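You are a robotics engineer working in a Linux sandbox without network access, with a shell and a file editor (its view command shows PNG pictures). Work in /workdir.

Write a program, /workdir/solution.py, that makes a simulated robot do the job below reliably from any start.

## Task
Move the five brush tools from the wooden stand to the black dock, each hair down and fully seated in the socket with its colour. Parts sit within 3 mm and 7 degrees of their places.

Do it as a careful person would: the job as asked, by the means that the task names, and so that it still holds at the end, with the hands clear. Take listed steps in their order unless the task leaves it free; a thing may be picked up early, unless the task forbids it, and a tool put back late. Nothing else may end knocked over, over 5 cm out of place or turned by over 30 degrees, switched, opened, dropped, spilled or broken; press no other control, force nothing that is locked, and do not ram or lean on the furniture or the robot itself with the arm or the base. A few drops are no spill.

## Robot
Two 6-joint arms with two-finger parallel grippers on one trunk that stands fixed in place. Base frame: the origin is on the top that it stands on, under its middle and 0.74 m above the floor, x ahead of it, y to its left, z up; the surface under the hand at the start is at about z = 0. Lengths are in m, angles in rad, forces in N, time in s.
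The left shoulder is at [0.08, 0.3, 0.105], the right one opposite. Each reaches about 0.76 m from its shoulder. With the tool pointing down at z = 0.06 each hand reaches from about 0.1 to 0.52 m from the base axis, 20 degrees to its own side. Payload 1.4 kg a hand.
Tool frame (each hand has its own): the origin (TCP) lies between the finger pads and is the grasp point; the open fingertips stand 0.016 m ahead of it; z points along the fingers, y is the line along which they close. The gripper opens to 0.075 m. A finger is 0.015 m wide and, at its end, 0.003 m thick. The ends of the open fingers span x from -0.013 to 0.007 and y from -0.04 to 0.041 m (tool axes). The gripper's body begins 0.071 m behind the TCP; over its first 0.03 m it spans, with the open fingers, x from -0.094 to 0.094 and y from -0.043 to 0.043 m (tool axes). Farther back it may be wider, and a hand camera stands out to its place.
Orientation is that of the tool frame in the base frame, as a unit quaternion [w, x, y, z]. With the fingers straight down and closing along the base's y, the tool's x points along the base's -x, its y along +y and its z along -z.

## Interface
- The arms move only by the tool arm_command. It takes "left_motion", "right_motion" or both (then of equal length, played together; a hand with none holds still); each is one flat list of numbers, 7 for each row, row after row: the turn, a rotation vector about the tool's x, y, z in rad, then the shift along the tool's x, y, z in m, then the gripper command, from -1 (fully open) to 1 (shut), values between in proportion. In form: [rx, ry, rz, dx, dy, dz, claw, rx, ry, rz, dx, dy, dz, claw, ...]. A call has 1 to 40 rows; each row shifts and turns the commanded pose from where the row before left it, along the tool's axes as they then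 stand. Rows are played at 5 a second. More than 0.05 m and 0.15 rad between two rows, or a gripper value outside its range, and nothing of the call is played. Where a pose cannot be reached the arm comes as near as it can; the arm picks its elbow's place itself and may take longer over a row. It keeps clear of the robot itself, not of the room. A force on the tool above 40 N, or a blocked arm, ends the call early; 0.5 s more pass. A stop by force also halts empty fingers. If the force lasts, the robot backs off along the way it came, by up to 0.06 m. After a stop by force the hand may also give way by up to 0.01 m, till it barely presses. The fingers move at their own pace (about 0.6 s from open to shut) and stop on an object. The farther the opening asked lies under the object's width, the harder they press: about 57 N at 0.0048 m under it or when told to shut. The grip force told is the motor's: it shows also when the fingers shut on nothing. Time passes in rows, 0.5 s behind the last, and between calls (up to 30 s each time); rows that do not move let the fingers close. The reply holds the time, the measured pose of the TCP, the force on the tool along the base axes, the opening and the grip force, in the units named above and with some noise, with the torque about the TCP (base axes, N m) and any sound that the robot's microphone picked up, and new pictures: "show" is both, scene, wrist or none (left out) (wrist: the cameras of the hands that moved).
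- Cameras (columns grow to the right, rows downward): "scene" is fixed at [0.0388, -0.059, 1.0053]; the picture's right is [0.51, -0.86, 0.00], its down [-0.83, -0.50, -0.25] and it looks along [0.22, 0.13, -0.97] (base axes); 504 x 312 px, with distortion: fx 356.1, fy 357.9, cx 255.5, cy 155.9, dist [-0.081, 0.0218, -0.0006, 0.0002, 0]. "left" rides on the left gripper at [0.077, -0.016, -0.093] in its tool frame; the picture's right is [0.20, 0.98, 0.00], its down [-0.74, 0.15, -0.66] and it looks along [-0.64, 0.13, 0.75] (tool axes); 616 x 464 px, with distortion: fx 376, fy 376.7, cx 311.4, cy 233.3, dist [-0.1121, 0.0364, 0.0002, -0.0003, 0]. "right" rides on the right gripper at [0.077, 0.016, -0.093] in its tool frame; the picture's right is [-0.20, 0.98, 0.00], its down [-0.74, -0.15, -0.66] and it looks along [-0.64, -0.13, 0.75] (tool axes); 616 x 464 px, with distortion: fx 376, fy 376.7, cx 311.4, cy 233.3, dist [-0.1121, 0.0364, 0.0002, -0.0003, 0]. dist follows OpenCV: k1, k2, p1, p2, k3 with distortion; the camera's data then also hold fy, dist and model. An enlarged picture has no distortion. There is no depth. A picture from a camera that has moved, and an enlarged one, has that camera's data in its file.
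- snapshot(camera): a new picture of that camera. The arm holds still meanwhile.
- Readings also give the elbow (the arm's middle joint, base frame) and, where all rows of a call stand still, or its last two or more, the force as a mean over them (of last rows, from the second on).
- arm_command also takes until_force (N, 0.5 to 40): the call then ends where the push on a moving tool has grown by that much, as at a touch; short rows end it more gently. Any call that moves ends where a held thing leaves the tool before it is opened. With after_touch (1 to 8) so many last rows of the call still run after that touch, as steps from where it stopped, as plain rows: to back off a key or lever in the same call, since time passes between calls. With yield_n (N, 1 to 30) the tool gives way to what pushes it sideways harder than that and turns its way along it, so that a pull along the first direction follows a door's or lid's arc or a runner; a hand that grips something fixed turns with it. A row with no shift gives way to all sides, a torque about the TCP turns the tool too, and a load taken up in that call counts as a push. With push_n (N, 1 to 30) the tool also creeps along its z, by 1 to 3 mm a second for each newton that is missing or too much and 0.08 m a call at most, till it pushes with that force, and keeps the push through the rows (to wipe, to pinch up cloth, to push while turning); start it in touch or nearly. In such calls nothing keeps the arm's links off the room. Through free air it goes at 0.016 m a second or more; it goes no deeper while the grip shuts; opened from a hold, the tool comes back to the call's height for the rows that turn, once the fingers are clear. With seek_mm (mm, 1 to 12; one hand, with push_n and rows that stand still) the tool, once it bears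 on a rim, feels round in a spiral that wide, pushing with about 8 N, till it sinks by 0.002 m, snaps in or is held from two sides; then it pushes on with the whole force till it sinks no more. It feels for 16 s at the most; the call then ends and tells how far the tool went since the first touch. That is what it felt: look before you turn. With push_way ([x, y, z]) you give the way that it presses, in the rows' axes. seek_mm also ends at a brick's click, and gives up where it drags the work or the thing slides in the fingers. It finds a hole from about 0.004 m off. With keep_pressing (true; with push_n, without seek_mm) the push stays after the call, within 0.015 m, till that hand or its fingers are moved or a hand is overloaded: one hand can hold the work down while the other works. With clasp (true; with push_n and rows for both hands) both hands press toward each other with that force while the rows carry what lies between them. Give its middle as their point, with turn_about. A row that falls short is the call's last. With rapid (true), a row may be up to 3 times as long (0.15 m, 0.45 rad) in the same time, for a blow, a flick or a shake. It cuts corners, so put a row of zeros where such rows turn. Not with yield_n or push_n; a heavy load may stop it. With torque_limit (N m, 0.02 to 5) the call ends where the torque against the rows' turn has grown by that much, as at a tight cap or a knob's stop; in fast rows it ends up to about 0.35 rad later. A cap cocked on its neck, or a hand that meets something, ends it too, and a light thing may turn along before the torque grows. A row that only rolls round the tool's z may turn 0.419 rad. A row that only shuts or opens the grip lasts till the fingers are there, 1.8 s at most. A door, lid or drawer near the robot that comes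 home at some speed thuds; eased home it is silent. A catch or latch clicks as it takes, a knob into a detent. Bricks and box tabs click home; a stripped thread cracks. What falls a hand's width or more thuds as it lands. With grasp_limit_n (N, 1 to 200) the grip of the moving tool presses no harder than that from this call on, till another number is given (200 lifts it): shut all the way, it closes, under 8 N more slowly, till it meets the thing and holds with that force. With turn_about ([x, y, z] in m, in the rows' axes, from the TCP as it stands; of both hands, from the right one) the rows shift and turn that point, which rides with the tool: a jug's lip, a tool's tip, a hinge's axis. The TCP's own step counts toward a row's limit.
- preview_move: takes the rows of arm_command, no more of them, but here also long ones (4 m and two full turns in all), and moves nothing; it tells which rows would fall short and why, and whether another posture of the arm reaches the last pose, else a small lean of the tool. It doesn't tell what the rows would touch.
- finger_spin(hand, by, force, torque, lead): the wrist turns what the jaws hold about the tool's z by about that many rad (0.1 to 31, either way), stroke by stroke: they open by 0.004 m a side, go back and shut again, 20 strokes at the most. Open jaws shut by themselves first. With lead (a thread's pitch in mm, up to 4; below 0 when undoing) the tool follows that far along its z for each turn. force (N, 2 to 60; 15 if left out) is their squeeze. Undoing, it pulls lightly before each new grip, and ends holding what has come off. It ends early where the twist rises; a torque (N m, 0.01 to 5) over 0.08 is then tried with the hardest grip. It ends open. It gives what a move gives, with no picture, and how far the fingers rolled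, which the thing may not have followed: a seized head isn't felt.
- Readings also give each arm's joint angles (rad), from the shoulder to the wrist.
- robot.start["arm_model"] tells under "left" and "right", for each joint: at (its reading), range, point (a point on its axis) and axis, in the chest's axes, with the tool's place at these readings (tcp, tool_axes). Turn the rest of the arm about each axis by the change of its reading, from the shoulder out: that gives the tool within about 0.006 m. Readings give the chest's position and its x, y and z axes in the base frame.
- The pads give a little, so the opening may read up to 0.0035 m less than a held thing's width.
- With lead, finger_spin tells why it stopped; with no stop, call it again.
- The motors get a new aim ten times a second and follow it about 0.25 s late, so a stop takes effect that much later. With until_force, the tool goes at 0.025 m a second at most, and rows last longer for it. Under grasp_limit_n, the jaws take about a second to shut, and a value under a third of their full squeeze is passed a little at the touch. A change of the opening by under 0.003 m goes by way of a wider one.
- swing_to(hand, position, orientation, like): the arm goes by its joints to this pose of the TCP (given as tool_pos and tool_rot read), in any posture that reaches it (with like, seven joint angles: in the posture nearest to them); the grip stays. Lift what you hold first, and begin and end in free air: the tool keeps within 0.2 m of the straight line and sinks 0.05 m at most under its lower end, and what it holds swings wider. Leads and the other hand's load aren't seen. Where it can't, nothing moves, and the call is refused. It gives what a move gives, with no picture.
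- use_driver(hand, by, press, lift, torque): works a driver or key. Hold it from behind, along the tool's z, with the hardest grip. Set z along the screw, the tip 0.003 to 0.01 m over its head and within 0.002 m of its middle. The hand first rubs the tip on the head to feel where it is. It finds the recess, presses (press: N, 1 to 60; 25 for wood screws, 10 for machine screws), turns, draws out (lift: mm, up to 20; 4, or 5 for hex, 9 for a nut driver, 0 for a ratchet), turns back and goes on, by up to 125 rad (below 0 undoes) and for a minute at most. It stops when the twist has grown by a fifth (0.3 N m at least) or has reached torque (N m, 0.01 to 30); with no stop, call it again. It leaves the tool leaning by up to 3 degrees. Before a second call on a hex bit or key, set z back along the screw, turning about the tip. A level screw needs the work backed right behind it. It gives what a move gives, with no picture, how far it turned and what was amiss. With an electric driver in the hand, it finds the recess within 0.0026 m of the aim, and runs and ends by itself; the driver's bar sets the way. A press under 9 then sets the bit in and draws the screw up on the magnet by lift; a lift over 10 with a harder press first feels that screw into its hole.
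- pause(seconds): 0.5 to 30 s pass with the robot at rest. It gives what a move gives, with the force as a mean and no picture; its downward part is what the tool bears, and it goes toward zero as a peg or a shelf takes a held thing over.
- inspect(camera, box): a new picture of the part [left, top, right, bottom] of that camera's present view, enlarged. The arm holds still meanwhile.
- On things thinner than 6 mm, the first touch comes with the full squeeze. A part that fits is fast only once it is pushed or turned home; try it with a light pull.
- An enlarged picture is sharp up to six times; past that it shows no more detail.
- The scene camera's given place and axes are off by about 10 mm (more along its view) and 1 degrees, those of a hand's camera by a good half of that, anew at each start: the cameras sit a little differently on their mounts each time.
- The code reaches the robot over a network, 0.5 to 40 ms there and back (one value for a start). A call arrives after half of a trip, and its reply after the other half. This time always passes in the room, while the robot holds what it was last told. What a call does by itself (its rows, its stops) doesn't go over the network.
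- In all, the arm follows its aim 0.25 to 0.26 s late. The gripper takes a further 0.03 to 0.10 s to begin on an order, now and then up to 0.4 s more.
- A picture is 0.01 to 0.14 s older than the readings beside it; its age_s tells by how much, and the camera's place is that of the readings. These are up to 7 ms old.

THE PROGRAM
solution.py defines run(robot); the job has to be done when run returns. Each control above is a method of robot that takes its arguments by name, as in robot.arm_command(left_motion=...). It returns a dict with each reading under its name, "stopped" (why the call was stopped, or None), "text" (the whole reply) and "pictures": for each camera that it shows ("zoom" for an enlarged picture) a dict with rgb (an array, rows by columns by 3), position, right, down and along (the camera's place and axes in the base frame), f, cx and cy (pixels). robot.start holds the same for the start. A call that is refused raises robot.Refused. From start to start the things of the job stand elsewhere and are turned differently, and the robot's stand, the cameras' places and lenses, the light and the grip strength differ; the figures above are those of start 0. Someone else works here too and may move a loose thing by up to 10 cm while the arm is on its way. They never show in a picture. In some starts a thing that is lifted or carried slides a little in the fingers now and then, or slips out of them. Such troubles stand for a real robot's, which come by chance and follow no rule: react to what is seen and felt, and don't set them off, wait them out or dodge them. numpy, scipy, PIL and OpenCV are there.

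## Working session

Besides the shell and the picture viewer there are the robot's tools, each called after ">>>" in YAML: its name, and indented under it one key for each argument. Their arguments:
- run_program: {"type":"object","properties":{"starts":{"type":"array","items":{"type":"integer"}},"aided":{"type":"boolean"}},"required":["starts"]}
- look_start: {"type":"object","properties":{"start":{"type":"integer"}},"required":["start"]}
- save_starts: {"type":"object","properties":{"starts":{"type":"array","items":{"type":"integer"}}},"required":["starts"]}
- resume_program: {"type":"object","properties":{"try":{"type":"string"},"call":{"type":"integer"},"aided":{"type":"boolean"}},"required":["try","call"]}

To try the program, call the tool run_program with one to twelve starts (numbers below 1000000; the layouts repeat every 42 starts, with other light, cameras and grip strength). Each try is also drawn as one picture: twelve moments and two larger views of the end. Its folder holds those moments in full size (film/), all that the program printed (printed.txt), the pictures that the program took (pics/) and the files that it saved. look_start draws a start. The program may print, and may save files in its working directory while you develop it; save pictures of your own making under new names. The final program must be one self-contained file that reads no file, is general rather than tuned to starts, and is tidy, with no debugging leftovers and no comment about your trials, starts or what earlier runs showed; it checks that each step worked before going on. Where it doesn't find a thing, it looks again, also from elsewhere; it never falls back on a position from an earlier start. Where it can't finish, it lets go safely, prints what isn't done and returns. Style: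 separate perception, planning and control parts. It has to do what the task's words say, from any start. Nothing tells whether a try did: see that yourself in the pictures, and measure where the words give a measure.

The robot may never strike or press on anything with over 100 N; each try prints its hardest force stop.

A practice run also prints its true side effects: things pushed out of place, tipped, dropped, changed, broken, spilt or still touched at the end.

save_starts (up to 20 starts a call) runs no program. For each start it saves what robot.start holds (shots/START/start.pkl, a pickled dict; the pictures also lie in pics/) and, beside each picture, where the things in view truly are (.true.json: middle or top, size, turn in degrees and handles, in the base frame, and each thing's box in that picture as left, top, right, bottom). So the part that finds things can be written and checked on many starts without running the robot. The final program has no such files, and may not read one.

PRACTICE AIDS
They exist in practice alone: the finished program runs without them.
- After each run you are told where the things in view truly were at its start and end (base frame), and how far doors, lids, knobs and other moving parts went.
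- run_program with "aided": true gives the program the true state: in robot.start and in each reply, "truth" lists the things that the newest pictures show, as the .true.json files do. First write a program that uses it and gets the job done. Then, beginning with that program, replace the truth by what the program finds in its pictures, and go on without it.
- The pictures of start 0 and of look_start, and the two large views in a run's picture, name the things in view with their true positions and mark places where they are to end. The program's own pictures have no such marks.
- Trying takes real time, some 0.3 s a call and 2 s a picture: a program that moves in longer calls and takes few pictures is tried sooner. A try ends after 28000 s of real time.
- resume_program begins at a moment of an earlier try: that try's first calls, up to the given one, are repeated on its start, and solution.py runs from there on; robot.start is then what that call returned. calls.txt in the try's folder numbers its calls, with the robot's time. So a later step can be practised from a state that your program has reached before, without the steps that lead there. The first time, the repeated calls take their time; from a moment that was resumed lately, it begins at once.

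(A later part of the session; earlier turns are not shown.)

```bash
cd /workdir; cat src/e_world.py src/f_planning.py src/g_paths.py
```

```text
# ---------------------------------------------------------------- perception: what is known of the world

Seat = namedtuple("Seat", "fixture index yaw")


class World:
    """Where the stand, the dock and the brushes are.

    A Kalman filter over all sightings estimates the two fixtures' places (x, y, yaw) together with
    the errors of the arms' joint readings.
    """

    PARTS = {"left": slice(0, 6), "right": slice(6, 12), "stand": slice(12, 15), "dock": slice(15, 18)}
    JOINT_SPREAD = [0.015, 0.015, 0.015, 0.05, 0.035, 0.035]
    PLACE_SPREAD = [0.03, 0.03, 0.1]
    SIGHTING_SPREAD = [0.006] * 3 + [0.0012] * 3

    def __init__(self, kinematics):
        self.kinematics = kinematics
        self.state = np.zeros(18)
        self.covariance = np.diag(np.square(self.JOINT_SPREAD * 2 + self.PLACE_SPREAD * 2))
        self.labels = ["paint"] * len(COLOURS)
        self.seats = {}
        self.found = set()

    def pose(self, fixture, state=None):
        x, y, yaw = (self.state if state is None else state)[self.PARTS[fixture]]
        return upright((x, y, TOP), yaw)

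    def seat_pose(self, seat):
        return self.pose(seat.fixture) @ upright(OPENINGS[seat.fixture][seat.index], seat.yaw)

    def goal(self, colour):
        return Seat("dock", self.labels.index(colour), 0.0)

    def is_home(self, colour):
        return colour in self.seats and self.seats[colour][:2] == self.goal(colour)[:2]

    def colours_in(self, fixture):
        return [colour for colour, seat in self.seats.items() if seat.fixture == fixture]

    def shape(self, fixture, without=None):
        """The fixture with the brushes in it, in its own frame."""
        shape = stand_shape() if fixture == "stand" else dock_shape(self.labels)
        for colour, seat in self.seats.items():
            if seat.fixture == fixture and colour != without:
                shape += block_shape(colour).placed(upright(OPENINGS[fixture][seat.index], seat.yaw))
        for opening in OPENINGS[fixture] if fixture == "stand" and fixture not in self.found else ():
            shape += unknown_block_shape().placed(frame(place=opening))
        return shape

    def boxes(self, fixture, without=None):
        """What of a fixture and its brushes may hide other things."""
        boxes = self.shape(fixture, without).boxes if fixture in self.found else []
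        return [box.placed(self.pose(fixture)) for box in boxes]

    def put(self, fixture, pose):
        """Forgets where the fixture was and takes it to be near this pose."""
        part = self.PARTS[fixture]
        self.found.add(fixture)
        self.state[part] = pose[0, 3], pose[1, 3], yaw_of(pose)
        self.covariance[part, :] = self.covariance[:, part] = 0
        self.covariance[part, part] = np.diag(np.square(self.PLACE_SPREAD))

    def take_in(self, side, joints, fixture, seen):
        """Learns from the fixture's pose as seen in tool axes. Returns the tool's pose that this tells."""
        def mismatch(state):
            tool = self.kinematics[side].pose_at(joints + state[self.PARTS[side]])
            return offset(self.pose(fixture, state) @ inverse(seen), tool)

        loose = self.PARTS["stand"]
        self.covariance[loose, loose] += np.diag(np.square([0.0005, 0.0005, 0.003]))
        if fixture == "stand" and np.linalg.norm(mismatch(self.state)[3:]) > 0.006:
            self.put("stand", self.kinematics[side].pose_at(joints + self.state[self.PARTS[side]]) @ seen)
        error = mismatch(self.state)
        slopes = np.array([(mismatch(self.state + 1e-5 * unit) - error) / 1e-5 for unit in np.eye(18)]).T
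        noise = np.diag(np.square(self.SIGHTING_SPREAD))
        gain = self.covariance @ slopes.T @ np.linalg.inv(slopes @ self.covariance @ slopes.T + noise)
        self.state -= gain @ error
        self.covariance -= gain @ slopes @ self.covariance
        for arm, kinematics in self.kinematics.items():
            kinematics.errors = self.state[self.PARTS[arm]].copy()
        return self.pose(fixture) @ inverse(seen)
# ---------------------------------------------------------------- planning: which hand moves which brush

GRIP_HEIGHT = 0.022
GRIP_ROOM = 0.006
TILTS = np.radians(np.arange(10, 61, 5))
HOVER = BRUSH_DROP + 0.012
ENTRY = TENON[2] + 0.005

Move = namedtuple("Move", "colour side grip target")


def grip_pose(quarter, tilt):
    """The tool in a brush's frame. Even quarters close across the block's short side."""
    return hand_pose((0, 0, GRIP_HEIGHT), quarter * math.pi / 2, tilt)


def grip_across(grip):
    return int(abs(grip[0, 1]) > abs(grip[1, 1]))


def grip_width(across):
    return BLOCK[1 - across]


def centred(load):
    """A brush's pose in tool axes once the pads have squared it up between them."""
    normal = load[:3, np.abs(load[1, :2]).argmax()]
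    load = turned(load, np.cross(normal * np.sign(normal[1]), (0, 1, 0)), np.zeros(3))
    return shifted(load, (0, -load[1, 3], 0))


def over_seat(kinematics, seat_pose, grip, height, margin=0.02, most_lean=0.2):
    """The tool's pose for a brush at some height over a seat, or None if that is out of reach.

    The brush may lean about the place where it passes the opening: a little, and more once its tenon is out.
    """
    pivot = seat_pose[:3, 3] + (0, 0, max(height - BRUSH_DROP, -0.004))
    most = np.interp(height, (ENTRY, ENTRY + 0.03), (0.05, most_lean))
    return kinematics.within_reach(raised(seat_pose, height) @ grip, pivot, margin, most)


class Planner:
    """Finds the cheapest moves that bring all seated brushes home.

    A brush that no single grip can bring to its socket is set down on the way, in a free hole or
    socket, and gripped anew there by either hand.
    """

    def __init__(self, world, mounts, barred):
        self.world, self.barred = world, barred
        self.colours = list(world.seats)
        self.grips = list(itertools.product(mounts, range(4), TILTS))
        self.hands = {(side, across): hand_spheres(mounts[side], grip_width(across) + 2 * GRIP_ROOM)
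                      for side in mounts for across in (0, 1)}
        self.goals = [world.goal(colour) for colour in self.colours]
        self.seats = list(world.seats.values()) + [Seat("dock", index, 0.0) for index in range(5)]
        self.seats += [Seat("stand", index, yaw) for index in range(5) for yaw in np.radians(np.arange(0, 180, 15))]
        self.taken = list(world.seats.values()) + self.goals
        self.blocks = [Box(None, (*BLOCK[:2], KNOB_TOP), (0, 0, KNOB_TOP / 2), pose=world.seat_pose(seat))
                       for seat in self.taken]
        self.fixed = [box.placed(world.pose(name))
                      for name, shape in (("stand", stand_shape()), ("dock", dock_shape(COLOURS))) for box in shape.boxes]
        table = np.array([[self.stance(seat, side, grip_pose(quarter, tilt)) for side, quarter, tilt in self.grips]
                          for seat in self.seats])
        self.costs, self.hindered = table[..., 0], table[..., 1].astype(int)
        self.known = {}

    def stance(self, seat, side, grip, least_margin=0.05):
        """What a grip at a seat costs, and as bits which of the taken seats would be in its way."""
        kinematics, pose, across = self.world.kinematics[side], self.world.seat_pose(seat), grip_across(grip)
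        margin = min(kinematics.margin(raised(pose, height) @ grip) for height in (ENTRY, 0))
        if margin < least_margin or over_seat(kinematics, pose, grip, HOVER, least_margin, 0.1) is None:
            return np.inf, 0
        middles, radii = self.hands[side, across]
        middles = moved(pose @ grip, middles)
        if any((box.distance(middles) < radii).any() for box in self.fixed):
            return np.inf, 0
        hindered = sum(1 << bit for bit, (other, box) in enumerate(zip(self.taken, self.blocks))
                       if other[:2] == seat[:2] or (box.distance(middles) < radii).any())
        tilt = math.acos(-grip[2, 2])
        cost = 0.7 * max(0.0, tilt - 0.4) ** 2 + 0.1 * abs(tilt - 0.35) + 2.0 * max(0.0, 0.16 - margin)
        return cost + 0.5 * self.barred.count((seat[:2], side, across)), hindered

    def refuge(self, colour, side, grip):
        """The best free seat for a brush that is held with this grip, or None."""
        options = [(np.inf, None)]
        for seat, turn in itertools.product(self.seats[len(self.colours):], (0, math.pi)):
            seat = seat._replace(yaw=seat.yaw + turn)
            cost, hindered = self.stance(seat, side, grip, -0.01)
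            if hindered % (1 << len(self.colours)) == 0:
                options.append((cost + (seat[:2] != self.world.goal(colour)[:2]) + 0.3 * (seat.fixture == "dock"), seat))
        return min(options, key=lambda option: option[0])[1]

    def route(self, brush, done):
        """Cost and first move of one brush's way home, when the brushes in done are home already."""
        count = len(self.colours)
        present = sum(1 << (other + count * (other in done)) for other in range(count) if other != brush)
        costs = np.where(self.hindered & present, np.inf, self.costs).reshape(len(self.seats), -1, 2, 2, len(TILTS))
        halves, costs = costs.argmin(axis=2), costs.min(axis=2)
        both = (costs[:, None] + costs[None]).reshape(len(self.seats), len(self.seats), -1)
        steps = 1 + both.min(axis=2)
        goal = count + self.goals[brush].index
        rest = np.where(np.arange(len(self.seats)) == goal, 0.0, np.inf)
        for _ in range(2):
            rest[count:] = np.minimum(rest, (steps + rest).min(axis=1))[count:]
        target = (steps[brush] + rest).argmin()
        arm, across, tilt = np.unravel_index(both[brush, target].argmin(), costs.shape[1:])
        quarter, last = (2 * halves[seat, arm, across, tilt] + across for seat in (brush, target))
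        seat = self.seats[target]
        move = Move(self.colours[brush], self.grips[arm * 4 * len(TILTS)][0], grip_pose(quarter, TILTS[tilt]),
                    seat._replace(yaw=wrapped(seat.yaw + (last - quarter) * math.pi / 2)))
        return steps[brush, target] + rest[target], move

    def best(self, done):
        """Cost and first move of the best order for the rest. Leaving a brush out costs much."""
        if done not in self.known:
            options = [(20.0 * (len(self.colours) - len(done)), None)]
            for brush in set(range(len(self.colours))) - done:
                cost, move = self.route(brush, done)
                if cost < np.inf:
                    options.append((cost + self.best(done | {brush})[0], move))
            self.known[done] = min(options, key=lambda option: option[0])
        return self.known[done]

    def next_move(self):
        return self.best(frozenset(index for index, colour in enumerate(self.colours) if self.world.is_home(colour)))[1]
# ---------------------------------------------------------------- planning: ways through the air

CLEAR_HEIGHT = TOP + KNOB_TOP + 0.022
FINGERTIPS = np.array([0, 0, 0.016])


def straight(start, end, step=0.02, turn=0.08):
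    """Poses along the straight way from start to end, without start."""
    distance, angle = gap(start, end)
    count = max(1, math.ceil(distance / step), math.ceil(angle / turn))
    change = offset(start, end)
    return [nudged(start, change * (index + 1) / count) for index in range(count)]


def by_joints(kinematics, start, end):
    """Poses from start to end with all joints turning evenly, close enough together to be rows."""
    one, other = kinematics.solve(start), kinematics.solve(end)
    for count in itertools.count(1):
        poses = [start, *(kinematics.pose_at(one + (other - one) * index / count) for index in range(1, count)), end]
        if all(np.less(gap(*pair), (0.04, 0.13)).all() for pair in zip(poses, poses[1:])):
            return poses[1:]


def air_way(kinematics, start, end, tip):
    """Tool poses that take the tip (a point in tool axes) up, straight across above all things, and down."""
    ends = [moved(pose, tip) for pose in (start, end)]
    joints = [kinematics.solve(pose) for pose in (start, end)]
    count = max(1, math.ceil(np.linalg.norm(ends[1] - ends[0]) / 0.036), math.ceil(gap(start, end)[1] / 0.12))
    way = []
    for share in np.linspace(0, 1, count + 1):
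        point = ends[0] + share * (ends[1] - ends[0])
        between = kinematics.pose_at(joints[0] + share * (joints[1] - joints[0]))
        rot = rotation([0, 0, kinematics.bearing(point) - kinematics.bearing(moved(between, tip))]) @ between[:3, :3]
        for _ in range(3):
            point[2] = max(point[2], CLEAR_HEIGHT)
            pose = kinematics.within_reach(frame(rot, point - rot @ tip), point, 0.03, 1.0)
            if pose is None:
                pose = between
                break
            sag = CLEAR_HEIGHT + 0.015 - moved(pose, LEFT_MOUNT[:3, 3] * (1, 0, 1))[2]
            if sag < 0.002:
                break
            point[2] += sag
        way.append(pose)
    return way + [end]


def before_seat(kinematics, seat_pose, grip, height):
    """A pose above a seat and so far back from it, if reach allows, that the hand's camera has it in view."""
    tool = seat_pose @ grip
    height = max(height, CLEAR_HEIGHT + 0.005 - moved(tool, LEFT_MOUNT[:3, 3])[2])
    for distance in (0.055, 0.04, 0.025, 0.01, 0.0):
        pose = over_seat(kinematics, shifted(seat_pose, -distance * heading_of(tool)), grip, height)
        if pose is not None:
            break
    return pose


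def park_pose(kinematics):
    """A pose beside the arm's own base, clear of the work."""
    bearing = 0.75 * np.sign(kinematics.base[1])
    x, y = kinematics.base[:2] + 0.19 * np.array([math.cos(bearing), math.sin(bearing)])
    return hand_pose((x, y, 0.25), bearing, 0.45)


def viewpoints(kinematics, view, points, tip):
    """Tool poses from which the hand's camera sees the points well: the best, then the best from other sides.

    view is a picture of that camera in tool axes.
    """
    middle, room = points.mean(axis=0), 0.17
    low, high = kinematics.low + kinematics.errors + room, kinematics.high + kinematics.errors - room
    yaw = kinematics.zero[0] + kinematics.signs[0] * kinematics.bearing(middle)
    low[:4], high[:2] = (yaw - 1.0, low[1], 1.0, high[3] - 0.5), (yaw + 1.0, 0.5)
    poses = kinematics.pose_at(np.random.default_rng(0).uniform(low, high, (120000, 6)))
    tips, cameras = poses @ np.r_[tip, 1], poses @ view.pose
    usable = (np.minimum(tips[:, 2], cameras[:, 2, 3]) > CLEAR_HEIGHT + 0.025) & (cameras[:, 2, 2] < -0.4)
    for x, y in (tips[:, :2].T, cameras[:, :2, 3].T):
        usable &= (0.08 < x) & (x < middle[0] + 0.03) & (np.hypot(x, y) > 0.15)
    poses, rays = poses[usable][:30000], points - cameras[usable][:30000, None, :3, 3]
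    free = cv2.distanceTransform(np.pad(1 - view.hidden[1:-1, 1:-1], 1), cv2.DIST_L2, 3)
    framed = ramp(sampled(free, view.project((points - poses[:, None, :3, 3]) @ poses[:, :3, :3])), 0, 40)
    lengths = np.linalg.norm(rays, axis=2)
    scores = (framed * ramp(-rays[..., 2] / lengths, -0.2, 0.85) * ramp(lengths, 1.6, 0.28)).mean(axis=1)
    while scores.any():
        pose = poses[scores.argmax()]
        yield pose
        scores[(poses[:, :3, :3] * pose[:3, :3]).sum(axis=(1, 2)) > 1 + 2 * math.cos(0.9)] = 0


def half_table(kinematics):
    """Points all over the part of the table that lies before an arm, at the fixtures' height."""
    side = np.sign(kinematics.base[1])
    return np.array([(x, side * y, TOP) for x in np.linspace(0.12, 0.46, 8) for y in np.linspace(-0.08, 0.42, 11)])


def fixture_points(fixture, pose):
    length, width = STAND if fixture == "stand" else DOCK
    return moved(pose, [(x * length, y * width, 0.015) for x in np.linspace(-0.5, 0.5, 5) for y in (-0.5, 0, 0.5)])
```

```bash
cd /workdir; cat src/h_arm.py src/i_lookout.py src/j_job.py
```

```text
# ---------------------------------------------------------------- control: one arm

class Setback(Exception):
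    """A step did not work out, so the world has to be looked at and planned for anew."""


class Arm:
    """Moves one arm. Its methods take and give true poses, as far as the cameras have told them."""

    def __init__(self, robot, side):
        self.robot, self.side, self.reply = robot, side, robot.start
        self.kinematics = Kinematics(robot.start["arm_model"][side], np.array(robot.start["chest position"]))
        self.mount, self.mount_share = MOUNTS[side], 0.0
        self.command, self.claw = self.read_pose, -1.0
        self.correction = np.eye(4)
        self.colour = self.load = None  # the brush in the hand, and its pose in tool axes
        self.parked = False

    def reading(self, name):
        return self.reply[f"{self.side}_{name}"]

    @property
    def read_pose(self):
        w, x, y, z = self.reading("tool_rot")
        return frame(Rotation.from_quat([x, y, z, w]).as_matrix(), self.reading("tool_pos"))

    @property
    def joints(self):
        return self.kinematics.solve(self.read_pose)

    @property
    def pose(self):
        return self.correction @ self.kinematics.pose_at(self.joints + self.kinematics.errors)

    @property
    def opening(self):
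        return self.reading("opening")

    @property
    def tip(self):
        """The point of the hand or its brush that reaches farthest down, in tool axes."""
        return FINGERTIPS if self.load is None else moved(self.load, (0, 0, -BRUSH_DROP))

    def aim(self, pose):
        """The command that brings the tool to a true pose."""
        pose = None if pose is None else inverse(self.correction) @ pose
        if pose is None or self.kinematics.margin(pose) < -0.01:
            raise Setback("a pose is out of reach")
        return self.kinematics.reading_for(pose)

    def play(self, commands, **options):
        """Plays the commands as rows. Returns why the arm stopped early, or None."""
        self.parked, stopped = False, None
        while commands and not stopped:
            rows = []
            for command in commands[:40]:
                rows += [*map(float, offset(self.command, command)), self.claw]
                self.command = command
            try:
                self.reply = self.robot.arm_command(**{f"{self.side}_motion": rows}, **options)
                commands, stopped = commands[40:], self.reply["stopped"]
            except self.robot.Refused as refusal:
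                stopped = str(refusal)
        if stopped:
            self.command = self.read_pose
        if self.load is not None and self.opening < BLOCK[1] - 0.006:
            colour, self.colour, self.load = self.colour, None, None
            raise Setback(f"the {colour} brush has slipped out of the fingers")
        return stopped

    def follow(self, poses, **options):
        commands = [self.command]
        for pose in poses:
            commands += by_joints(self.kinematics, commands[-1], self.aim(pose))
        stopped = self.play(commands[1:], **options)
        if stopped:
            raise Setback(stopped)

    def travel(self, pose):
        """Goes to the pose over the tops of all things."""
        start, self.correction = self.pose, np.eye(4)
        self.aim(pose)
        self.follow(air_way(self.kinematics, start, pose, self.tip))
        if np.greater(gap(self.command, self.read_pose), (0.008, 0.05)).any():
            self.command = self.read_pose

    def rise(self, height):
        """Goes straight up until the brush in the hand, or one that it might hold, is so high over the fixtures."""
        brush = frame(place=self.pose[:3, 3] - (0, 0, GRIP_HEIGHT)) if self.load is None else self.pose @ self.load
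        grip, now = inverse(brush) @ self.pose, brush[2, 3] - TOP
        if now < height - 0.002:
            heights = np.linspace(now, height, 3 + int((height - now) / 0.015))[1:]
            poses = (over_seat(self.kinematics, raised(brush, -now), grip, step, 0.0) for step in heights)
            self.follow(itertools.takewhile(lambda pose: pose is not None, poses))

    def settle(self, pose, point=(0, 0, 0), tolerance=0.0007):
        """Works off what friction leaves between the tool and the pose, judged at a point in tool axes."""
        aim = self.aim(pose)
        for _ in range(5):
            miss = (moved(self.pose, point) - moved(pose, point)) * (1, 1, 0.5)
            if np.linalg.norm(miss) < tolerance and gap(self.pose, pose)[1] < 0.015:
                return
            if self.play(straight(self.command, nudged(self.command, 0.7 * offset(self.read_pose, aim)))):
                return

    def set_opening(self, opening):
        """Sets the opening for the moves to come."""
        self.claw = float(np.clip(1 - 2 * opening / FULL_OPENING, -1, 1))

    def work_fingers(self, opening):
        self.set_opening(opening)
        self.play([self.command] * 3)

    def park(self):
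        if not self.parked:
            self.travel(park_pose(self.kinematics))
            self.parked = True

    def view(self):
        """A picture in tool axes that tells what the fingers and their brush hide."""
        view = hand_picture(self.robot.start["pictures"][self.side], np.eye(4), self.mount, self.opening)
        for box in () if self.load is None else brush_shape(self.colour).placed(self.load).boxes:
            view.hide(box.corners())
        return view

    def picture(self):
        data = self.robot.snapshot(camera=self.side)["pictures"][self.side]
        if self.opening > FULL_OPENING - 0.002 and self.mount_share < 0.93:
            fit = locate_mount(data, MOUNTS[self.side], self.opening)
            if fit.share > self.mount_share:
                self.mount, self.mount_share = fit.pose, fit.share
        return hand_picture(data, self.pose, self.mount, self.opening)
# ---------------------------------------------------------------- control: looking

OTHER = {"left": "right", "right": "left", "stand": "dock", "dock": "stand"}
LEAST_SCORE = 0.2
SURE_FIXTURE = 0.62
SURE_BLOCK = 0.4


class Lookout:
    """Points the hands' cameras at things and keeps the world up to date."""

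    def __init__(self, arms, world):
        self.arms, self.world = arms, world
        self.unsure = {"dock", "stand"}

    def take(self, side):
        """The arm of that side, with the other one out of its way."""
        self.arms[OTHER[side]].park()
        return self.arms[side]

    def missing(self):
        held = [arm.colour for arm in self.arms.values()]
        return [colour for colour in COLOURS if colour not in self.world.seats and colour not in held]

    def look_at(self, side, points, choice):
        """A picture of the points from the best viewpoint, or from one of the next best; None if there is none."""
        arm = self.arms[side]
        pose = next(itertools.islice(viewpoints(arm.kinematics, arm.view(), points, arm.tip), choice, None), None)
        if pose is None:
            return None
        if arm.load is None:
            arm.set_opening(FULL_OPENING)
        self.take(side).travel(pose)
        return arm.picture()

    def obstacles(self, arm, fixture):
        """What may hide parts of a fixture from a hand's camera."""
        held = [] if arm.load is None else brush_shape(arm.colour).placed(arm.pose @ arm.load).boxes
        return held + self.world.boxes(OTHER[fixture])

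    def take_in(self, arm, picture, fixture, fit):
        """Updates the world and the arm's pose by a sighting, and moves the picture's camera to match."""
        tool = self.world.take_in(arm.side, arm.joints, fixture, inverse(arm.pose) @ fit.pose)
        arm.correction = tool @ inverse(arm.pose) @ arm.correction
        picture.pose = tool @ arm.mount

    def sight(self, arm, fixture):
        """Looks at a fixture whose place is about known, and at the brush in the hand."""
        picture, world = arm.picture(), self.world
        if arm.load is not None:
            brush = locate_held(picture, arm.colour, arm.pose, arm.pose @ arm.load, world.boxes(fixture))
            arm.load = inverse(arm.pose) @ brush
        fit = locate_fixture(picture, world.shape(fixture), world.pose(fixture), self.obstacles(arm, fixture))
        if not is_sure(fit, SURE_FIXTURE):
            self.unsure.add(fixture)
            raise Setback(f"the {fixture} is not where it was")
        self.take_in(arm, picture, fixture, fit)
        return picture

    def sight_block(self, arm, colour, spread=SEATED):
        """The pose of a brush that the hand is close to and that should be in its seat."""
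        world, seat = self.world, self.world.seats[colour]
        picture = self.sight(arm, seat.fixture)
        fit = locate_block(picture, colour, world.seat_pose(seat), world.boxes(seat.fixture, colour), spread)
        if not is_sure(fit, SURE_BLOCK):
            self.unsure.add(seat.fixture)
            raise Setback(f"the {colour} brush is not where it was")
        if seat.fixture == "stand":
            world.seats[colour] = seat._replace(yaw=yaw_of(inverse(world.pose("stand")) @ fit.pose))
        return fit.pose

    def search(self, picture, fixture):
        """Where on the table a picture shows the fixture, or None."""
        if picture is None:
            return None
        if fixture in self.world.found:
            yaws = yaw_of(self.world.pose(fixture)) + np.radians(np.arange(-80, 80, 2))
        else:
            yaws = np.radians(np.arange(-180, 180 if fixture == "stand" else 0, 2))
        score, pose = search_table(picture, self.world.shape(fixture), yaws)
        return pose if score > LEAST_SCORE else None

    def clues(self, fixture):
        """Places where the fixture may be: where it was, then where views over the whole table show it."""
        sides = ["left", "right"]
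        if fixture in self.world.found:
            yield self.world.pose(fixture)
        elif OTHER[fixture] in self.world.found and self.world.pose(OTHER[fixture])[1, 3] > 0:
            sides.reverse()
        for choice, side in itertools.product(range(3), sides):
            pose = self.search(self.look_at(side, half_table(self.arms[side].kinematics), choice), fixture)
            if pose is not None:
                yield pose

    def survey(self, fixture):
        """Finds a fixture and the brushes in it. A brush that shows from no side counts as missing."""
        world = self.world
        colours = world.colours_in(fixture) + self.missing()
        expected = set(colours if fixture == "stand" else world.colours_in(fixture))
        for guess in self.clues(fixture):
            readings = []
            for choice in range(3):
                side = "left" if guess[1, 3] > 0 else "right"
                picture = self.look_at(side, fixture_points(fixture, guess), choice)
                guess = self.search(picture, fixture)
                if guess is None:
                    break
                blocks = self.read(self.arms[side], picture, fixture, guess, colours)
                readings += [] if blocks is None else [blocks]
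                if readings and expected <= set().union(*readings):
                    break
            if readings:
                world.seats = {colour: seat for colour, seat in world.seats.items() if seat.fixture != fixture}
                world.seats.update({colour: Seat(fixture, *place) for blocks in readings for colour, place in blocks.items()})
                self.unsure.discard(fixture)
                return
        raise Setback(f"the {fixture} is not to be found")

    def read(self, arm, picture, fixture, guess, colours):
        """Takes in the fixture that a picture shows near the guess. Returns its brushes, or None if it is unclear."""
        world, others = self.world, self.obstacles(arm, fixture)
        pose, labels = locate_fixture(picture, world.shape(fixture), guess, others, 0.008).pose, world.labels
        if fixture == "dock" and fixture not in world.found:
            labels = read_labels(picture, pose, others)
            if labels is None:
                return None
        bare = stand_shape() if fixture == "stand" else dock_shape(labels)
        fit, blocks = read_fixture(picture, fixture, bare, pose, colours, others)
        if not is_sure(fit, SURE_FIXTURE):
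            return None
        world.labels = labels
        world.put(fixture, fit.pose)
        self.take_in(arm, picture, fixture, fit)
        return blocks
# ---------------------------------------------------------------- control: the job

MOST_STEPS = 40
TOUCH = 15.0
ASKEW = (0.05, 0.05, 0.05, 0.001, 0.001, 0.006)


class Job:
    """Takes the brushes one by one to their sockets, planning anew after every move and every setback."""

    def __init__(self, robot):
        self.arms = {side: Arm(robot, side) for side in MOUNTS}
        self.world = World({side: arm.kinematics for side, arm in self.arms.items()})
        self.lookout = Lookout(self.arms, self.world)
        self.barred, self.stance = [], None
        self.checked = False

    def grasp(self, arm, colour, block, grip):
        """Lowers the open fingers around a block and shuts them on it."""
        pose = over_seat(arm.kinematics, block, grip, 0.0, 0.0)
        arm.aim(pose)
        arm.follow(straight(arm.pose, pose), until_force=TOUCH)
        arm.settle(pose, tolerance=0.001)
        arm.work_fingers(0)
        width = grip_width(grip_across(grip))
        if abs(arm.opening - width + 0.001) > 0.003:
            arm.work_fingers(width + 2 * GRIP_ROOM)
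            raise Setback(f"the {colour} brush is not in the fingers")
        arm.colour, arm.load = colour, centred(inverse(arm.pose) @ block)
        del self.world.seats[colour]

    def pick(self, arm, colour, grip):
        seat = self.world.seats[colour]
        self.stance = seat[:2], arm.side, grip_across(grip)
        arm.set_opening(grip_width(grip_across(grip)) + 2 * GRIP_ROOM)
        arm.travel(before_seat(arm.kinematics, self.world.seat_pose(seat), grip, 0.06))
        block = self.lookout.sight_block(arm, colour)
        height = min(0.08, arm.pose[2, 3] - TOP - GRIP_HEIGHT)
        above, around = (over_seat(arm.kinematics, block, grip, step, 0.0) for step in (height, 0.025))
        arm.follow([above])
        arm.follow([around], until_force=TOUCH)
        arm.settle(around, tolerance=0.002)
        self.grasp(arm, colour, self.lookout.sight_block(arm, colour), grip)
        arm.rise(HOVER)

    def over(self, arm, seat, height):
        return over_seat(arm.kinematics, self.world.seat_pose(seat), inverse(arm.load), height, 0.01)

    def thread(self, arm, seat):
        """Brings the brush's hair and shaft down through the opening."""
        arm.travel(before_seat(arm.kinematics, self.world.seat_pose(seat), inverse(arm.load), HOVER + 0.004))
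        self.lookout.sight(arm, seat.fixture)
        arm.aim(self.over(arm, seat, ENTRY))
        pose = self.over(arm, seat, HOVER - 0.003)
        arm.follow([pose])
        arm.settle(pose, arm.tip, 0.0015)
        arm.follow([self.over(arm, seat, height) for height in (0.06, 0.045, 0.03, ENTRY)], until_force=TOUCH)

    def push_home(self, arm, seat):
        """Lowers the tenon into the opening. Where it meets the rim, it tries a little ahead and behind."""
        for shift in (0, 0, 0.0025, -0.0025):
            self.lookout.sight(arm, seat.fixture)
            pose = self.over(arm, seat, ENTRY)
            arm.aim(pose)
            arm.settle(shifted(pose, shift * heading_of(pose)), moved(arm.load, (0, 0, -TENON[2])))
            arm.play(straight(arm.command, raised(arm.command, -ENTRY - 0.002), 0.004), until_force=TOUCH)
            if (arm.pose @ arm.load)[2, 3] - TOP < 0.002:
                return
            arm.rise(ENTRY + 0.002)
        raise Setback(f"the {arm.colour} brush does not go in")

    def place(self, arm, seat):
        """Seats the brush, lets go and looks at it; if it stands askew, it is gripped and seated again."""
        colour = arm.colour
        self.stance = seat[:2], arm.side, grip_across(inverse(arm.load))
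        self.thread(arm, seat)
        for _ in range(3):
            self.push_home(arm, seat)
            grip, arm.colour, arm.load = inverse(arm.load), None, None
            self.world.seats[colour] = seat
            arm.play([arm.read_pose])
            arm.work_fingers(arm.opening + 2 * GRIP_ROOM)
            arm.rise(0.03)
            block = self.lookout.sight_block(arm, colour, ASKEW)
            if block[2, 3] - TOP < 0.002 and lean_of(block) < 0.06:
                return
            self.grasp(arm, colour, block, grip)
            arm.rise(ENTRY + 0.002)
        raise Setback(f"the {colour} brush does not stay seated")

    def step(self):
        """Does what is next to do. Returns False if nothing is left that can be done."""
        for fixture in sorted(self.lookout.unsure, reverse=True):
            self.lookout.survey(fixture)
        planner = Planner(self.world, {side: arm.mount for side, arm in self.arms.items()}, self.barred)
        for arm in self.arms.values():
            if arm.load is not None:
                seat = planner.refuge(arm.colour, arm.side, inverse(arm.load))
                if seat is not None:
                    self.place(self.lookout.take(arm.side), seat)
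                return seat is not None
        move = planner.next_move()
        if move is not None:
            self.checked, arm = False, self.lookout.take(move.side)
            self.pick(arm, move.colour, move.grip)
            self.place(arm, move.target)
        elif not self.checked:
            self.checked = True
            self.lookout.unsure.update(("dock", "stand") if self.lookout.missing() else ("dock",))
        else:
            return False
        return True

    def withdraw(self):
        """Takes the hands up and out of whatever they are at."""
        for arm in self.arms.values():
            with contextlib.suppress(Setback):
                arm.rise(0.06 if arm.load is None else HOVER)

    def work(self):
        for _ in range(MOST_STEPS):
            try:
                if not self.step():
                    break
            except Setback as setback:
                print(f"Trying again: {setback}")
                self.barred.append(self.stance)
                self.withdraw()
        for arm in self.arms.values():
            arm.park()
        left = [colour for colour in COLOURS if not self.world.is_home(colour)]
        print(f"Not in the dock: {', '.join(left)}" if left else "All five brushes are seated in their sockets.")


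def run(robot):
    Job(robot).work()
```

```bash
cd /workdir; cat dev/dbg.py dev/P.py dev/grid.py; ls runs dev; cat solution.py
```

```text
"""Dev wrapper: runs src with logging to dbg.txt, overlays and a record of all replies."""
import P,traceback,functools,os
from P import *
LOG=[];REC=[];CUR={'n':0,'t':0,'pic':None}
def log(*a): LOG.append('[%d %.0f] '%(CUR['n'],CUR['t'])+' '.join(map(str,a)))
class Proxy:
    def __init__(s,r): s.r=r;s.start=r.start;s.Refused=r.Refused;REC.append(('start',{},r.start))
    def __getattr__(s,n):
        def f(**k):
            rep=getattr(s.r,n)(**k);CUR['n']+=1;CUR['t']=rep.get('t',CUR['t']);REC.append((n,k,rep))
            if rep.get('stopped'): log('STOPPED',rep['stopped'])
            snd=[l for l in rep.get('text','').split('\n') if 'sound' in l.lower() or 'hear' in l.lower()]
            if snd: log('SOUND',snd)
            return rep
        return f
def wrap(owner,name,after=None,before=None):
    if not hasattr(owner,name): return
    f=getattr(owner,name)
    def g(*a,**k):
        if before: before(*a,**k)
        try: r=f(*a,**k)
        except P.Setback as e:
            if not hasattr(e,'logged'): e.logged=1;log('SETBACK in',name,':',e)
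            raise
        if after: after(r,*a,**k)
        return r
    setattr(owner,name,g)
def overlay(p,shape,others):
    if not SAVE: return
    p._im=draw(p,[shape],others,1.0,im=getattr(p,'_im',None));cv2.imwrite('o%03d.jpg'%CUR['n'],p._im)
SAVE=True
def a_fix(r,p,shape,guess,others,*a): log('  fixture %.2f %d'%(r.share,r.count),fmt(offset(guess,r.pose)));p._im=None;overlay(p,shape.placed(r.pose),others);FIX.append((CUR['n'],p.pose,p.hidden.astype(bool),shape,guess,others,tuple(r)))
HELD=[];FIX=[]
def a_held(r,p,c,tool,guess,others):
    tr=[(x['centre'],x['tilt']) for x in REC[-1][2].get('truth',[]) if x['name'].startswith(c)]
    log('  held',fmt(offset(tool,r@inverse(guess)@tool)),'lean %.1f'%np.degrees(lean_of(r)),tr)
    HELD.append((CUR['n'],c,inverse(tool)@p.pose,tool,inverse(tool)@guess,CUR.get('G')))
wrap(P.Job,'grasp',after=lambda r,job,arm,*a:CUR.update(G=arm.load))
def a_block(r,p,c,guess,others,*a):
    if not CUR.get('quiet'): log('  block',c,'%.2f %d'%(r.share,r.count),fmt(offset(guess,r.pose)))
def b_rb(*a): CUR['quiet']=1
def a_rb(r,*a): CUR['quiet']=0;log('  blocks',{c:(int(i),round(np.degrees(f)%180)) for c,(i,f) in r.items()})
def a_play(r,arm,cmds,**k): log('    play',arm.side[0],len(cmds),'z %.4f'%arm.pose[2,3],'lag',fmt(np.r_[offset(arm.command,arm.read_pose)[:3],arm.read_pose[:3,3]-arm.command[:3,3]]),arm.reading('wrist_force'),arm.opening,k or '')
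def a_settle(r,arm,pose,point=(0,0,0),*a,**k): log('  settled',np.round((moved(arm.pose,point)-moved(pose,point))*1e3,1),'%.1f'%np.degrees(gap(arm.pose,pose)[1]))
wrap(P,'locate_fixture',a_fix);wrap(P,'locate_held',a_held);wrap(P,'locate_block',a_block);wrap(P,'read_blocks',a_rb,b_rb)
wrap(P,'locate_mount',lambda r,d,m,o:log('  mount %.2f'%r.share,fmt(offset(m,r.pose))))
wrap(P,'search_table',lambda r,*a:log('  table %.2f'%r[0],np.round(r[1][:2,3],3).tolist(),'%.0f'%np.degrees(yaw_of(r[1]))))
wrap(P,'read_labels',lambda r,*a:log('  labels',r))
wrap(P.Planner,'next_move',lambda m,*a:log('MOVE',m and (m.colour,m.side,grip_across(m.grip),round(np.degrees(math.acos(-m.grip[2,2]))),m.target.fixture,int(m.target.index))))
wrap(P.Planner,'refuge',lambda m,*a:log('REFUGE',m))
wrap(P.Arm,'play',a_play);wrap(P.Arm,'settle',a_settle)
for n in('travel','aim','follow'): wrap(P.Arm,n)
for C in(P.Job,P.Lookout):
  for n in dir(C):
    if n[0]!='_' and n not in('take','take_in','over','missing','obstacles','search','clues','step','read','work') and callable(getattr(C,n)): wrap(C,n,before=functools.partial(lambda n,*a,**k:log(n.upper(),*[x for x in a if isinstance(x,(str,int))]),n))
def run(robot):
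    t0=time.time()
    try: P.run(Proxy(robot))
    except BaseException: log(traceback.format_exc());print(traceback.format_exc()[-110:])
    finally:
        open('dbg.txt','w').write('\n'.join(LOG)+'\n')
        for n,k,r in REC:
            for p in r.get('pictures',{}).values(): p['rgb']=np.asarray(p['rgb'],np.uint8)
        pickle.dump(REC,open('rec.pkl','wb'));pickle.dump(HELD,open('held.pkl','wb'));pickle.dump([(*x[:2],np.packbits(x[2]),*x[3:]) for x in FIX],open('fix.pkl','wb'));print('real %.0f s'%(time.time()-t0),'setbacks',sum('SETBACK' in l for l in LOG))
import glob,pickle,json,sys,time
from scipy.optimize import least_squares
for _f in sorted(glob.glob('/workdir/src/*.py')): exec(compile(open(_f).read(),_f,'exec'))
np.set_printoptions(suppress=True,linewidth=200,precision=2)
def draw(picture,shapes,others=(),scale=2,reach=3,im=None):
    if im is None: im=cv2.resize((picture.rgb[:,:,::-1]**0.8*255).astype(np.uint8),None,fx=scale,fy=scale,interpolation=cv2.INTER_CUBIC)
    for sh in shapes:
        e=expected_edges(picture,sh,others);px=e.pixels
        if not len(px): continue
        d,f=find_edges(picture,e,reach)
        for p,dd,ff in zip(px,d,f):
            c=(0,255,0) if ff and abs(dd)<1.5 else (0,165,255) if ff else (255,0,255)
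            cv2.circle(im,tuple(np.int32(((p+0.5)*scale-0.5)*16)),20,c,-1,cv2.LINE_AA,4)
    return im
def tool_of(r,a):
    q=r[a+'_tool_rot'];return frame(Rotation.from_quat([*q[1:],q[0]]).as_matrix(),r[a+'_tool_pos'])
def fmt(s): return str(np.round(np.r_[np.degrees(s[:3]),np.array(s[3:])*1e3],1))
def sheet(path,ims,cols):
    ims=list(ims)
    while len(ims)%cols: ims.append(np.zeros_like(ims[0]))
    cv2.imwrite(path,np.vstack([np.hstack(ims[r:r+cols]) for r in range(0,len(ims),cols)]))
import sys,cv2,numpy as np
out,cols,scale=sys.argv[1],int(sys.argv[2]),float(sys.argv[3])
ims=[cv2.imread(f) for f in sys.argv[4:]]
h=max(i.shape[0] for i in ims);w=max(i.shape[1] for i in ims)
L=[]
for f,i in zip(sys.argv[4:],ims):
    c=np.zeros((h,w,3),np.uint8);c[:i.shape[0],:i.shape[1]]=i
    c=cv2.resize(c,None,fx=scale,fy=scale,interpolation=cv2.INTER_CUBIC if scale>1 else cv2.INTER_AREA)
    cv2.putText(c,f.split('/')[-1][:-4],(3,14),0,0.5,(255,0,255),1)
    L.append(c)
while len(L)%cols: L.append(np.zeros_like(L[0]))
cv2.imwrite(out,np.vstack([np.hstack(L[r:r+cols]) for r in range(0,len(L),cols)]))
dev:
P.py
__pycache__
cams.py
camstat.py
coarse0.py
coarse1.py
colstat.py
dbg.py
dimfit.py
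dims0.py
errfit.py
exp1.py
feas.py
fingers0.py
fingers1.py
fingers2.py
grid.py
heldset.py
kin.py
lab.py
lay.py
meas1.py
mont.py
plantest.py
rel.py
solution_dev.py
survey.py
t1.py
t10.py
t2.py
t3.py
t4.py
t5.py
t6.py
t7.py
t8.py
t9.py
vp.py
vp2.py

runs:
002_start1
005_start14
006_start14
007_start14
008_start14
008_start2
008_start44
009_start14
010_start14
011_start14
012_start14
013_start0
013_start1
013_start2
013_start3
013_start4
013_start5
013_start6
013_start7
014_start4
import sys
sys.path.insert(0,'/workdir/dev')
from dbg import run
```

```bash
cd /workdir; ls runs/014_start4 | head -80 | tr '\n' ' '; echo; grep -v "    play" runs/014_start4/dbg.txt | cut -c1-130 | head -120
```

```text
calls.txt dbg.txt film film.png fix.pkl held.pkl o005.jpg o010.jpg o013.jpg o016.jpg o021.jpg o025.jpg o035.jpg o037.jpg o040.jpg o045.jpg o048.jpg o051.jpg o054.jpg o057.jpg o060.jpg o065.jpg o067.jpg o070.jpg o076.jpg o080.jpg o087.jpg o089.jpg o092.jpg o098.jpg o102.jpg o109.jpg o111.jpg o114.jpg o120.jpg o126.jpg o130.jpg o133.jpg o140.jpg o144.jpg o147.jpg o152.jpg o161.jpg o163.jpg o167.jpg o173.jpg o176.jpg o179.jpg o183.jpg o190.jpg o192.jpg o197.jpg o205.jpg o208.jpg o216.jpg o219.jpg o222.jpg o225.jpg o227.jpg o230.jpg o239.jpg o242.jpg o248.jpg o251.jpg o259.jpg o261.jpg o264.jpg o266.jpg o269.jpg o272.jpg pics printed.txt rec.pkl solution.py 
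[0 0] SURVEY stand
[0 0] LOOK_AT left 0
[3 8]   mount 0.95 [-0.1 -0.2 -0.9  1.3  0.5 13.1]
[3 8]   table 0.46 [0.277, 0.265] -124
[3 8] LOOK_AT left 0
[5 11]   table 0.54 [0.292, 0.271] -124
[5 11]   fixture 0.99 171 [ -1.3  -3.4   0.2  -2.1   0.2 -11.7]
[5 11]   blocks {'yellow': (0, 36), 'red': (1, 80), 'green': (2, 60), 'white': (3, 160), 'blue': (4, 136)}
[5 11]   fixture 0.93 322 [-0.6 -0.   0.  -0.   0.1  0. ]
[5 11]   blocks {'yellow': (0, 36), 'red': (1, 80), 'green': (2, 60), 'white': (3, 160), 'blue': (4, 135)}
[5 11]   fixture 0.94 323 [-0. -0. -0. -0.  0.  0.]
[5 11] SURVEY dock
[5 11] LOOK_AT right 0
[8 21]   mount 0.76 [-0.1 -0.   0.8 -4.   6.2 11.7]
[8 21]   table 0.87 [0.262, -0.101] -90
[8 21] LOOK_AT right 0
[10 24]   mount 0.97 [-0.1 -0.   0.8 -4.   6.2 11.6]
[10 24]   table 0.90 [0.271, -0.095] -90
[10 24]   fixture 0.94 360 [-2.  -1.1  0.7 -6.5  3.9 -9.3]
[10 24]   labels ['red', 'yellow', 'green', 'blue', 'white']
[10 24]   blocks {}
[10 24]   fixture 0.94 360 [-0.1  0.   0.  -0.   0.  -0.1]
[10 24]   blocks {}
[10 24]   fixture 0.94 360 [-0. -0. -0. -0.  0. -0.]
[10 24] MOVE ('red', 'left', 0, 20, 'dock', 0)
[11 32] PICK red
[12 36] SIGHT_BLOCK red
[12 36] SIGHT stand
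[13 36]   fixture 0.91 439 [ 0.4  0.1 -0.1  0.3 -0.3  1. ]
[13 36]   block red 1.00 50 [-0.   0.   0.   0.1 -0.  -0.1]
[15 39]   settled [0.3 0.1 0.5] 0.1
[15 39] SIGHT_BLOCK red
[15 39] SIGHT stand
[16 39]   fixture 0.88 315 [ 0.  -0.2  0.3 -1.  -0.1 -0.2]
[16 39]   block red 0.99 80 [-0.   0.  -0.   0.2  0.  -0.1]
[16 39] GRASP red
[17 41]   settled [-0.5  0.   0.4] 0.1
[19 44] PLACE
[19 44] THREAD
[20 47] SIGHT dock
[21 47]   held [-0.5  0.3 -0.3 -0.5  0.   0.5] lean 0.5 [([0.263, 0.089, 0.149], 1)]
[21 47]   fixture 0.92 91 [-0.1 -0.7 -1.6  7.8  5.4  5.2]
[23 50]   settled [ 0.1 -0.2  0.3] 0.1
[24 52] PUSH_HOME
[24 52] SIGHT dock
[25 52]   held [-0.4  0.5  0.4  0.1 -0.1 -0.1] lean 0.7 [([0.274, 0.029, 0.09], 1)]
[25 52]   fixture 0.79 134 [-0.3 -0.5 -0.   0.7  1.4 -0.1]
[30 58]   settled [-0.6  0.1 -0.7] 0.2
[34 63] SIGHT_BLOCK red
[34 63] SIGHT dock
[35 63]   fixture 0.83 267 [-0.1  0.1 -0.1  0.6 -0.4 -0.2]
[35 63]   block red 0.79 62 [-0.1  0.3 -0.3  0.   0.1 -0.2]
[35 63] MOVE ('blue', 'left', 0, 30, 'dock', 3)
[35 63] PICK blue
[36 69] SIGHT_BLOCK blue
[36 69] SIGHT stand
[37 69]   fixture 0.84 243 [-0.6 -0.1  0.2  0.7 -2.3  0.8]
[37 69]   block blue 0.76 42 [ 0.   0.  -4.3 -0.  -0.3 -0.1]
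[39 72]   settled [-0.8  1.1  0.6] 0.3
[39 72] SIGHT_BLOCK blue
[39 72] SIGHT stand
[40 72]   fixture 0.68 259 [ 0.7  0.4 -0.5 -0.5  1.6 -0.1]
[40 72]   block blue 0.94 77 [ 0.  -0.  -0.1 -0.2 -0.1  0.1]
[40 72] GRASP blue
[41 76]   settled [-0.6  0.4 -0. ] 0.3
[43 79] PLACE
[43 79] THREAD
[44 84] SIGHT dock
[45 84]   held [-0.4 -0.3  0.4  1.5 -0.2  0.9] lean 0.7 [([0.275, -0.09, 0.146], 0)]
[45 84]   fixture 0.47 25 [  1.5  -0.6   0.   20.2  -4.4 -37.7]
[45 84] SETBACK in sight : the dock is not where it was
[45 84] WITHDRAW
[45 84] SURVEY dock
[45 84] LOOK_AT right 0
[48 100]   table 0.93 [0.286, -0.092] -92
[48 100]   fixture 0.90 354 [-1.1  0.2  1.3 -4.9  2.6 -0.7]
[48 100]   blocks {'red': (0, 0)}
[48 100]   fixture 0.90 354 [-0.  0.  0. -0.  0. -0.]
[48 100]   blocks {'red': (0, 0)}
[48 100]   fixture 0.90 354 [-0. -0. -0. -0.  0. -0.]
[48 100] REFUGE Seat(fixture='dock', index=3, yaw=0.0)
[49 109] PLACE
[49 109] THREAD
[50 116] SIGHT dock
[51 116]   held [-0.1 -3.3 -0.2  0.8  0.2  2.3] lean 3.1 [([0.276, -0.092, 0.146], 3)]
[51 116]   fixture 0.42 39 [  0.9  -1.2   0.7  39.6  -5.7 -39.3]
[51 116] SETBACK in sight : the dock is not where it was
[51 116] WITHDRAW
[51 116] SURVEY dock
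[51 116] LOOK_AT right 0
[54 132]   table 0.93 [0.295, -0.089] -91
[54 132]   fixture 0.89 351 [ 0.1 -0.1  0.5 -1.  -2.8  0.1]
[54 132]   blocks {'red': (0, 0)}
[54 132]   fixture 0.89 351 [ 0.  0.  0.  0. -0.  0.]
[54 132]   blocks {'red': (0, 0)}
[54 132]   fixture 0.89 351 [-0. -0.  0.  0. -0.  0.]
[54 132] REFUGE Seat(fixture='stand', index=1, yaw=np.float64(3.141592653589793))
[55 141] PLACE
[55 141] THREAD
[56 144] SIGHT stand
[57 144]   held [-0.1 -3.  -0.1  1.1  0.2  1.9] lean 4.7 [([0.293, 0.219, 0.15], 6)]
[57 144]   fixture 0.91 129 [-0.3 -0.3  0.3  0.4 -1.1 -1.5]
[58 146]   settled [-0.9  0.6  0.1] 0.5
[59 148] PUSH_HOME
[59 148] SIGHT stand
[60 148]   held [ 0.1  0.2 -0.1 -0.4  0.1  0.7] lean 0.2 [([0.324, 0.262, 0.089], 1)]
[60 148]   fixture 0.96 112 [-0.   0.2 -0.2  0.1 -0.2 -0.1]
[60 148]   settled [0.3 0.6 0.1] 0.4
[64 154] SIGHT_BLOCK blue
[64 154] SIGHT stand
[65 154]   fixture 0.97 196 [ 0.1 -0.  -0.1  0.3 -0.   0.1]
[65 154]   block blue 1.00 80 [-0.2  0.1  0.5  0.   0.1 -0.3]
[65 154] MOVE ('yellow', 'left', 1, 20, 'dock', 1)
[65 154] PICK yellow
[66 158] SIGHT_BLOCK yellow
[66 158] SIGHT stand
[67 158]   fixture 0.81 244 [ 0.3  0.4 -0.7 -2.  -1.1 -1.3]
[67 158]   block yellow 0.99 52 [ 0.   0.  -0.2 -0.4 -0.2 -0.1]
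[69 161]   settled [-1.5  0.9  0.3] 0.3
[69 161] SIGHT_BLOCK yellow
```

```bash
cd /workdir; cat dev/plantest.py; cat dev/lay.py | head -40; cat shots/4/pics/*scene*.true.json | head -c 2500
```

```text
from P import *
s=pickle.load(open('/workdir/shots/0/start.pkl','rb'))
D=pickle.load(open('/workdir/tmp/dock0.pkl','rb'))
def truth(i): return {x['name'].split()[0]:x for f in glob.glob(f'/workdir/shots/{i}/pics/*.true.json') for x in json.load(open(f))['things']}
def world_of(i,shift=(0,0,0)):
    K={a:Kinematics(s['arm_model'][a],np.array(s['chest position'])) for a in('left','right')}
    for k in K.values(): k.errors=np.radians([0,0,-0.5,-3,0,0])
    d=truth(i);w=World(K);w.labels=list(COLOURS);t=d['drying']
    w.put('stand',upright([t['centre'][0]+shift[0],t['centre'][1]+shift[1],0],np.radians(t['yaw'])+shift[2]));w.put('dock',upright([D[i][1],D[i][2],0],-math.pi/2))
    for k,(c,y) in enumerate(zip(['yellow','red','green','white','blue'],[35,80,60,-20,-50])): w.seats[c]=Seat('stand',k,np.radians(y))
    return w,d
def leaf_dist(d,pts):
    l=d['leaflet'];p=moved(inverse(upright([*l['centre'][:2],0],np.radians(l['yaw']))),pts)
    n=np.array([0.265,0.0965]);n/=np.linalg.norm(n);a=(np.abs(p[:,1])-0.0965)*n[0]+p[:,2]*n[1];b=np.abs(p[:,0])-0.21
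    return np.hypot(np.maximum(np.maximum(a,p[:,2]-0.265),0),np.maximum(b,0))
if __name__=='__main__':
  for i in range(int(sys.argv[1]),int(sys.argv[2])):
    w,d=world_of(i);out=[];t0=time.time();near=9
    for _ in range(15):
        m=Planner(w,MOUNTS,[]).next_move()
        if m is None: break
        for se in(m.source,m.target):
            mid,r=hand_spheres(MOUNTS[m.side],0.05);near=min(near,(leaf_dist(d,moved(w.seat_pose(se)@grip_pose(m.quarter,m.tilt),mid))-r).min())
        w.seats[m.colour]=m.target;out.append('%s%s%d%s'%(m.colour[0],m.side[0].upper(),round(np.degrees(m.tilt)),'' if w.is_home(m.colour) else '@turn' if m.target[:2]==m.source[:2] else '>'+m.target.fixture[0]+str(m.target.index)))
    print(i,'OK' if all(map(w.is_home,COLOURS)) else 'FAIL',len(out),' '.join(out),'leaf %.3f'%near,'%.0fs'%(time.time()-t0),flush=True)
from plantest import *
for i in range(42):
    d=truth(i);t=d['drying'];l=d['leaflet']
    print(i,'stand %.3f %.3f %4.0f'%(*t['centre'][:2],t['yaw']),'dock %.3f %.3f'%(D[i][1],D[i][2]),'leaf %.2f %.2f %.0f'%(*l['centre'][:2],l['yaw']))
print(w.kinematics['left'].base if 0 else Kinematics(s['arm_model']['left'],np.array(s['chest position'])).base)
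{"time_s": 0.0, "things": [{"name": "yellow brush tool", "centre": [0.366, 0.325, 0.071], "size": [0.036, 0.028, 0.104], "yaw": -88.0, "tilt": 0, "foot_top_z": [0.019, 0.123], "box": [236, 125, 251, 143]}, {"name": "blue brush tool", "centre": [0.25, 0.266, 0.071], "size": [0.036, 0.028, 0.104], "yaw": -173.0, "tilt": 0, "foot_top_z": [0.019, 0.123], "box": [216, 152, 233, 172]}, {"name": "red brush tool", "centre": [0.324, 0.262, 0.071], "size": [0.036, 0.028, 0.104], "yaw": -43.0, "tilt": 0, "foot_top_z": [0.019, 0.123], "box": [239, 143, 253, 159]}, {"name": "white brush tool", "centre": [0.292, 0.329, 0.071], "size": [0.036, 0.028, 0.104], "yaw": -143.0, "tilt": 0, "foot_top_z": [0.019, 0.123], "box": [216, 135, 228, 153]}, {"name": "green brush tool", "centre": [0.283, 0.2, 0.071], "size": [0.036, 0.028, 0.104], "yaw": -63.0, "tilt": 0, "foot_top_z": [0.019, 0.123], "box": [241, 160, 258, 179]}, {"name": "drying stand", "centre": [0.298, 0.28, 0.041], "size": [0.23, 0.12, 0.082], "yaw": -123.0, "tilt": 0, "foot_top_z": [0.0, 0.082], "box": [211, 131, 262, 209]}, {"name": "leaflet", "centre": [0.574, 0.076, 0.133], "size": [0.42, 0.193, 0.265], "yaw": -95.0, "tilt": 0, "foot_top_z": [0.0, 0.265], "box": [283, 58, 454, 233]}]}
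```

```bash
cd /workdir; python3 dev/grid.py tmp/g.png 3 0.8 runs/014_start4/o0{21,25,45,51}.jpg runs/014_start4/o{126,173}.jpg; grep -E "MOVE|REFUGE|SETBACK" runs/014_start4/dbg.txt | cut -c1-120
```

```text
[10 24] MOVE ('red', 'left', 0, 20, 'dock', 0)
[35 63] MOVE ('blue', 'left', 0, 30, 'dock', 3)
[45 84] SETBACK in sight : the dock is not where it was
[48 100] REFUGE Seat(fixture='dock', index=3, yaw=0.0)
[51 116] SETBACK in sight : the dock is not where it was
[54 132] REFUGE Seat(fixture='stand', index=1, yaw=np.float64(3.141592653589793))
[65 154] MOVE ('yellow', 'left', 1, 20, 'dock', 1)
[87 183] MOVE ('blue', 'left', 1, 40, 'dock', 3)
[109 214] MOVE ('white', 'left', 0, 40, 'dock', 4)
[126 243] SETBACK in sight : the dock is not where it was
[130 260] REFUGE Seat(fixture='dock', index=4, yaw=0.0)
[140 282] SETBACK in sight : the dock is not where it was
[144 299] REFUGE Seat(fixture='stand', index=0, yaw=np.float64(3.4033920413889427))
[161 328] MOVE ('white', 'left', 0, 20, 'dock', 2)
[173 347] SETBACK in sight : the dock is not where it was
[176 363] REFUGE Seat(fixture='stand', index=0, yaw=np.float64(3.141592653589793))
[190 387] MOVE ('white', 'left', 1, 25, 'dock', 2)
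[216 420] MOVE ('white', 'right', 0, 20, 'dock', 4)
[222 438] SETBACK in sight : the dock is not where it was
[225 445] MOVE ('white', 'right', 1, 20, 'dock', 4)
[235 465] SETBACK in play : the white brush has slipped out of the fingers
[235 465] MOVE ('green', 'left', 1, 25, 'dock', 2)
[236 467] SETBACK in follow : stopped in row 1 (right hand): the held thing left the tool; the commanded pose is now the
[236 467] MOVE ('green', 'left', 1, 25, 'dock', 2)
[259 497] MOVE None
[272 545] MOVE None
```

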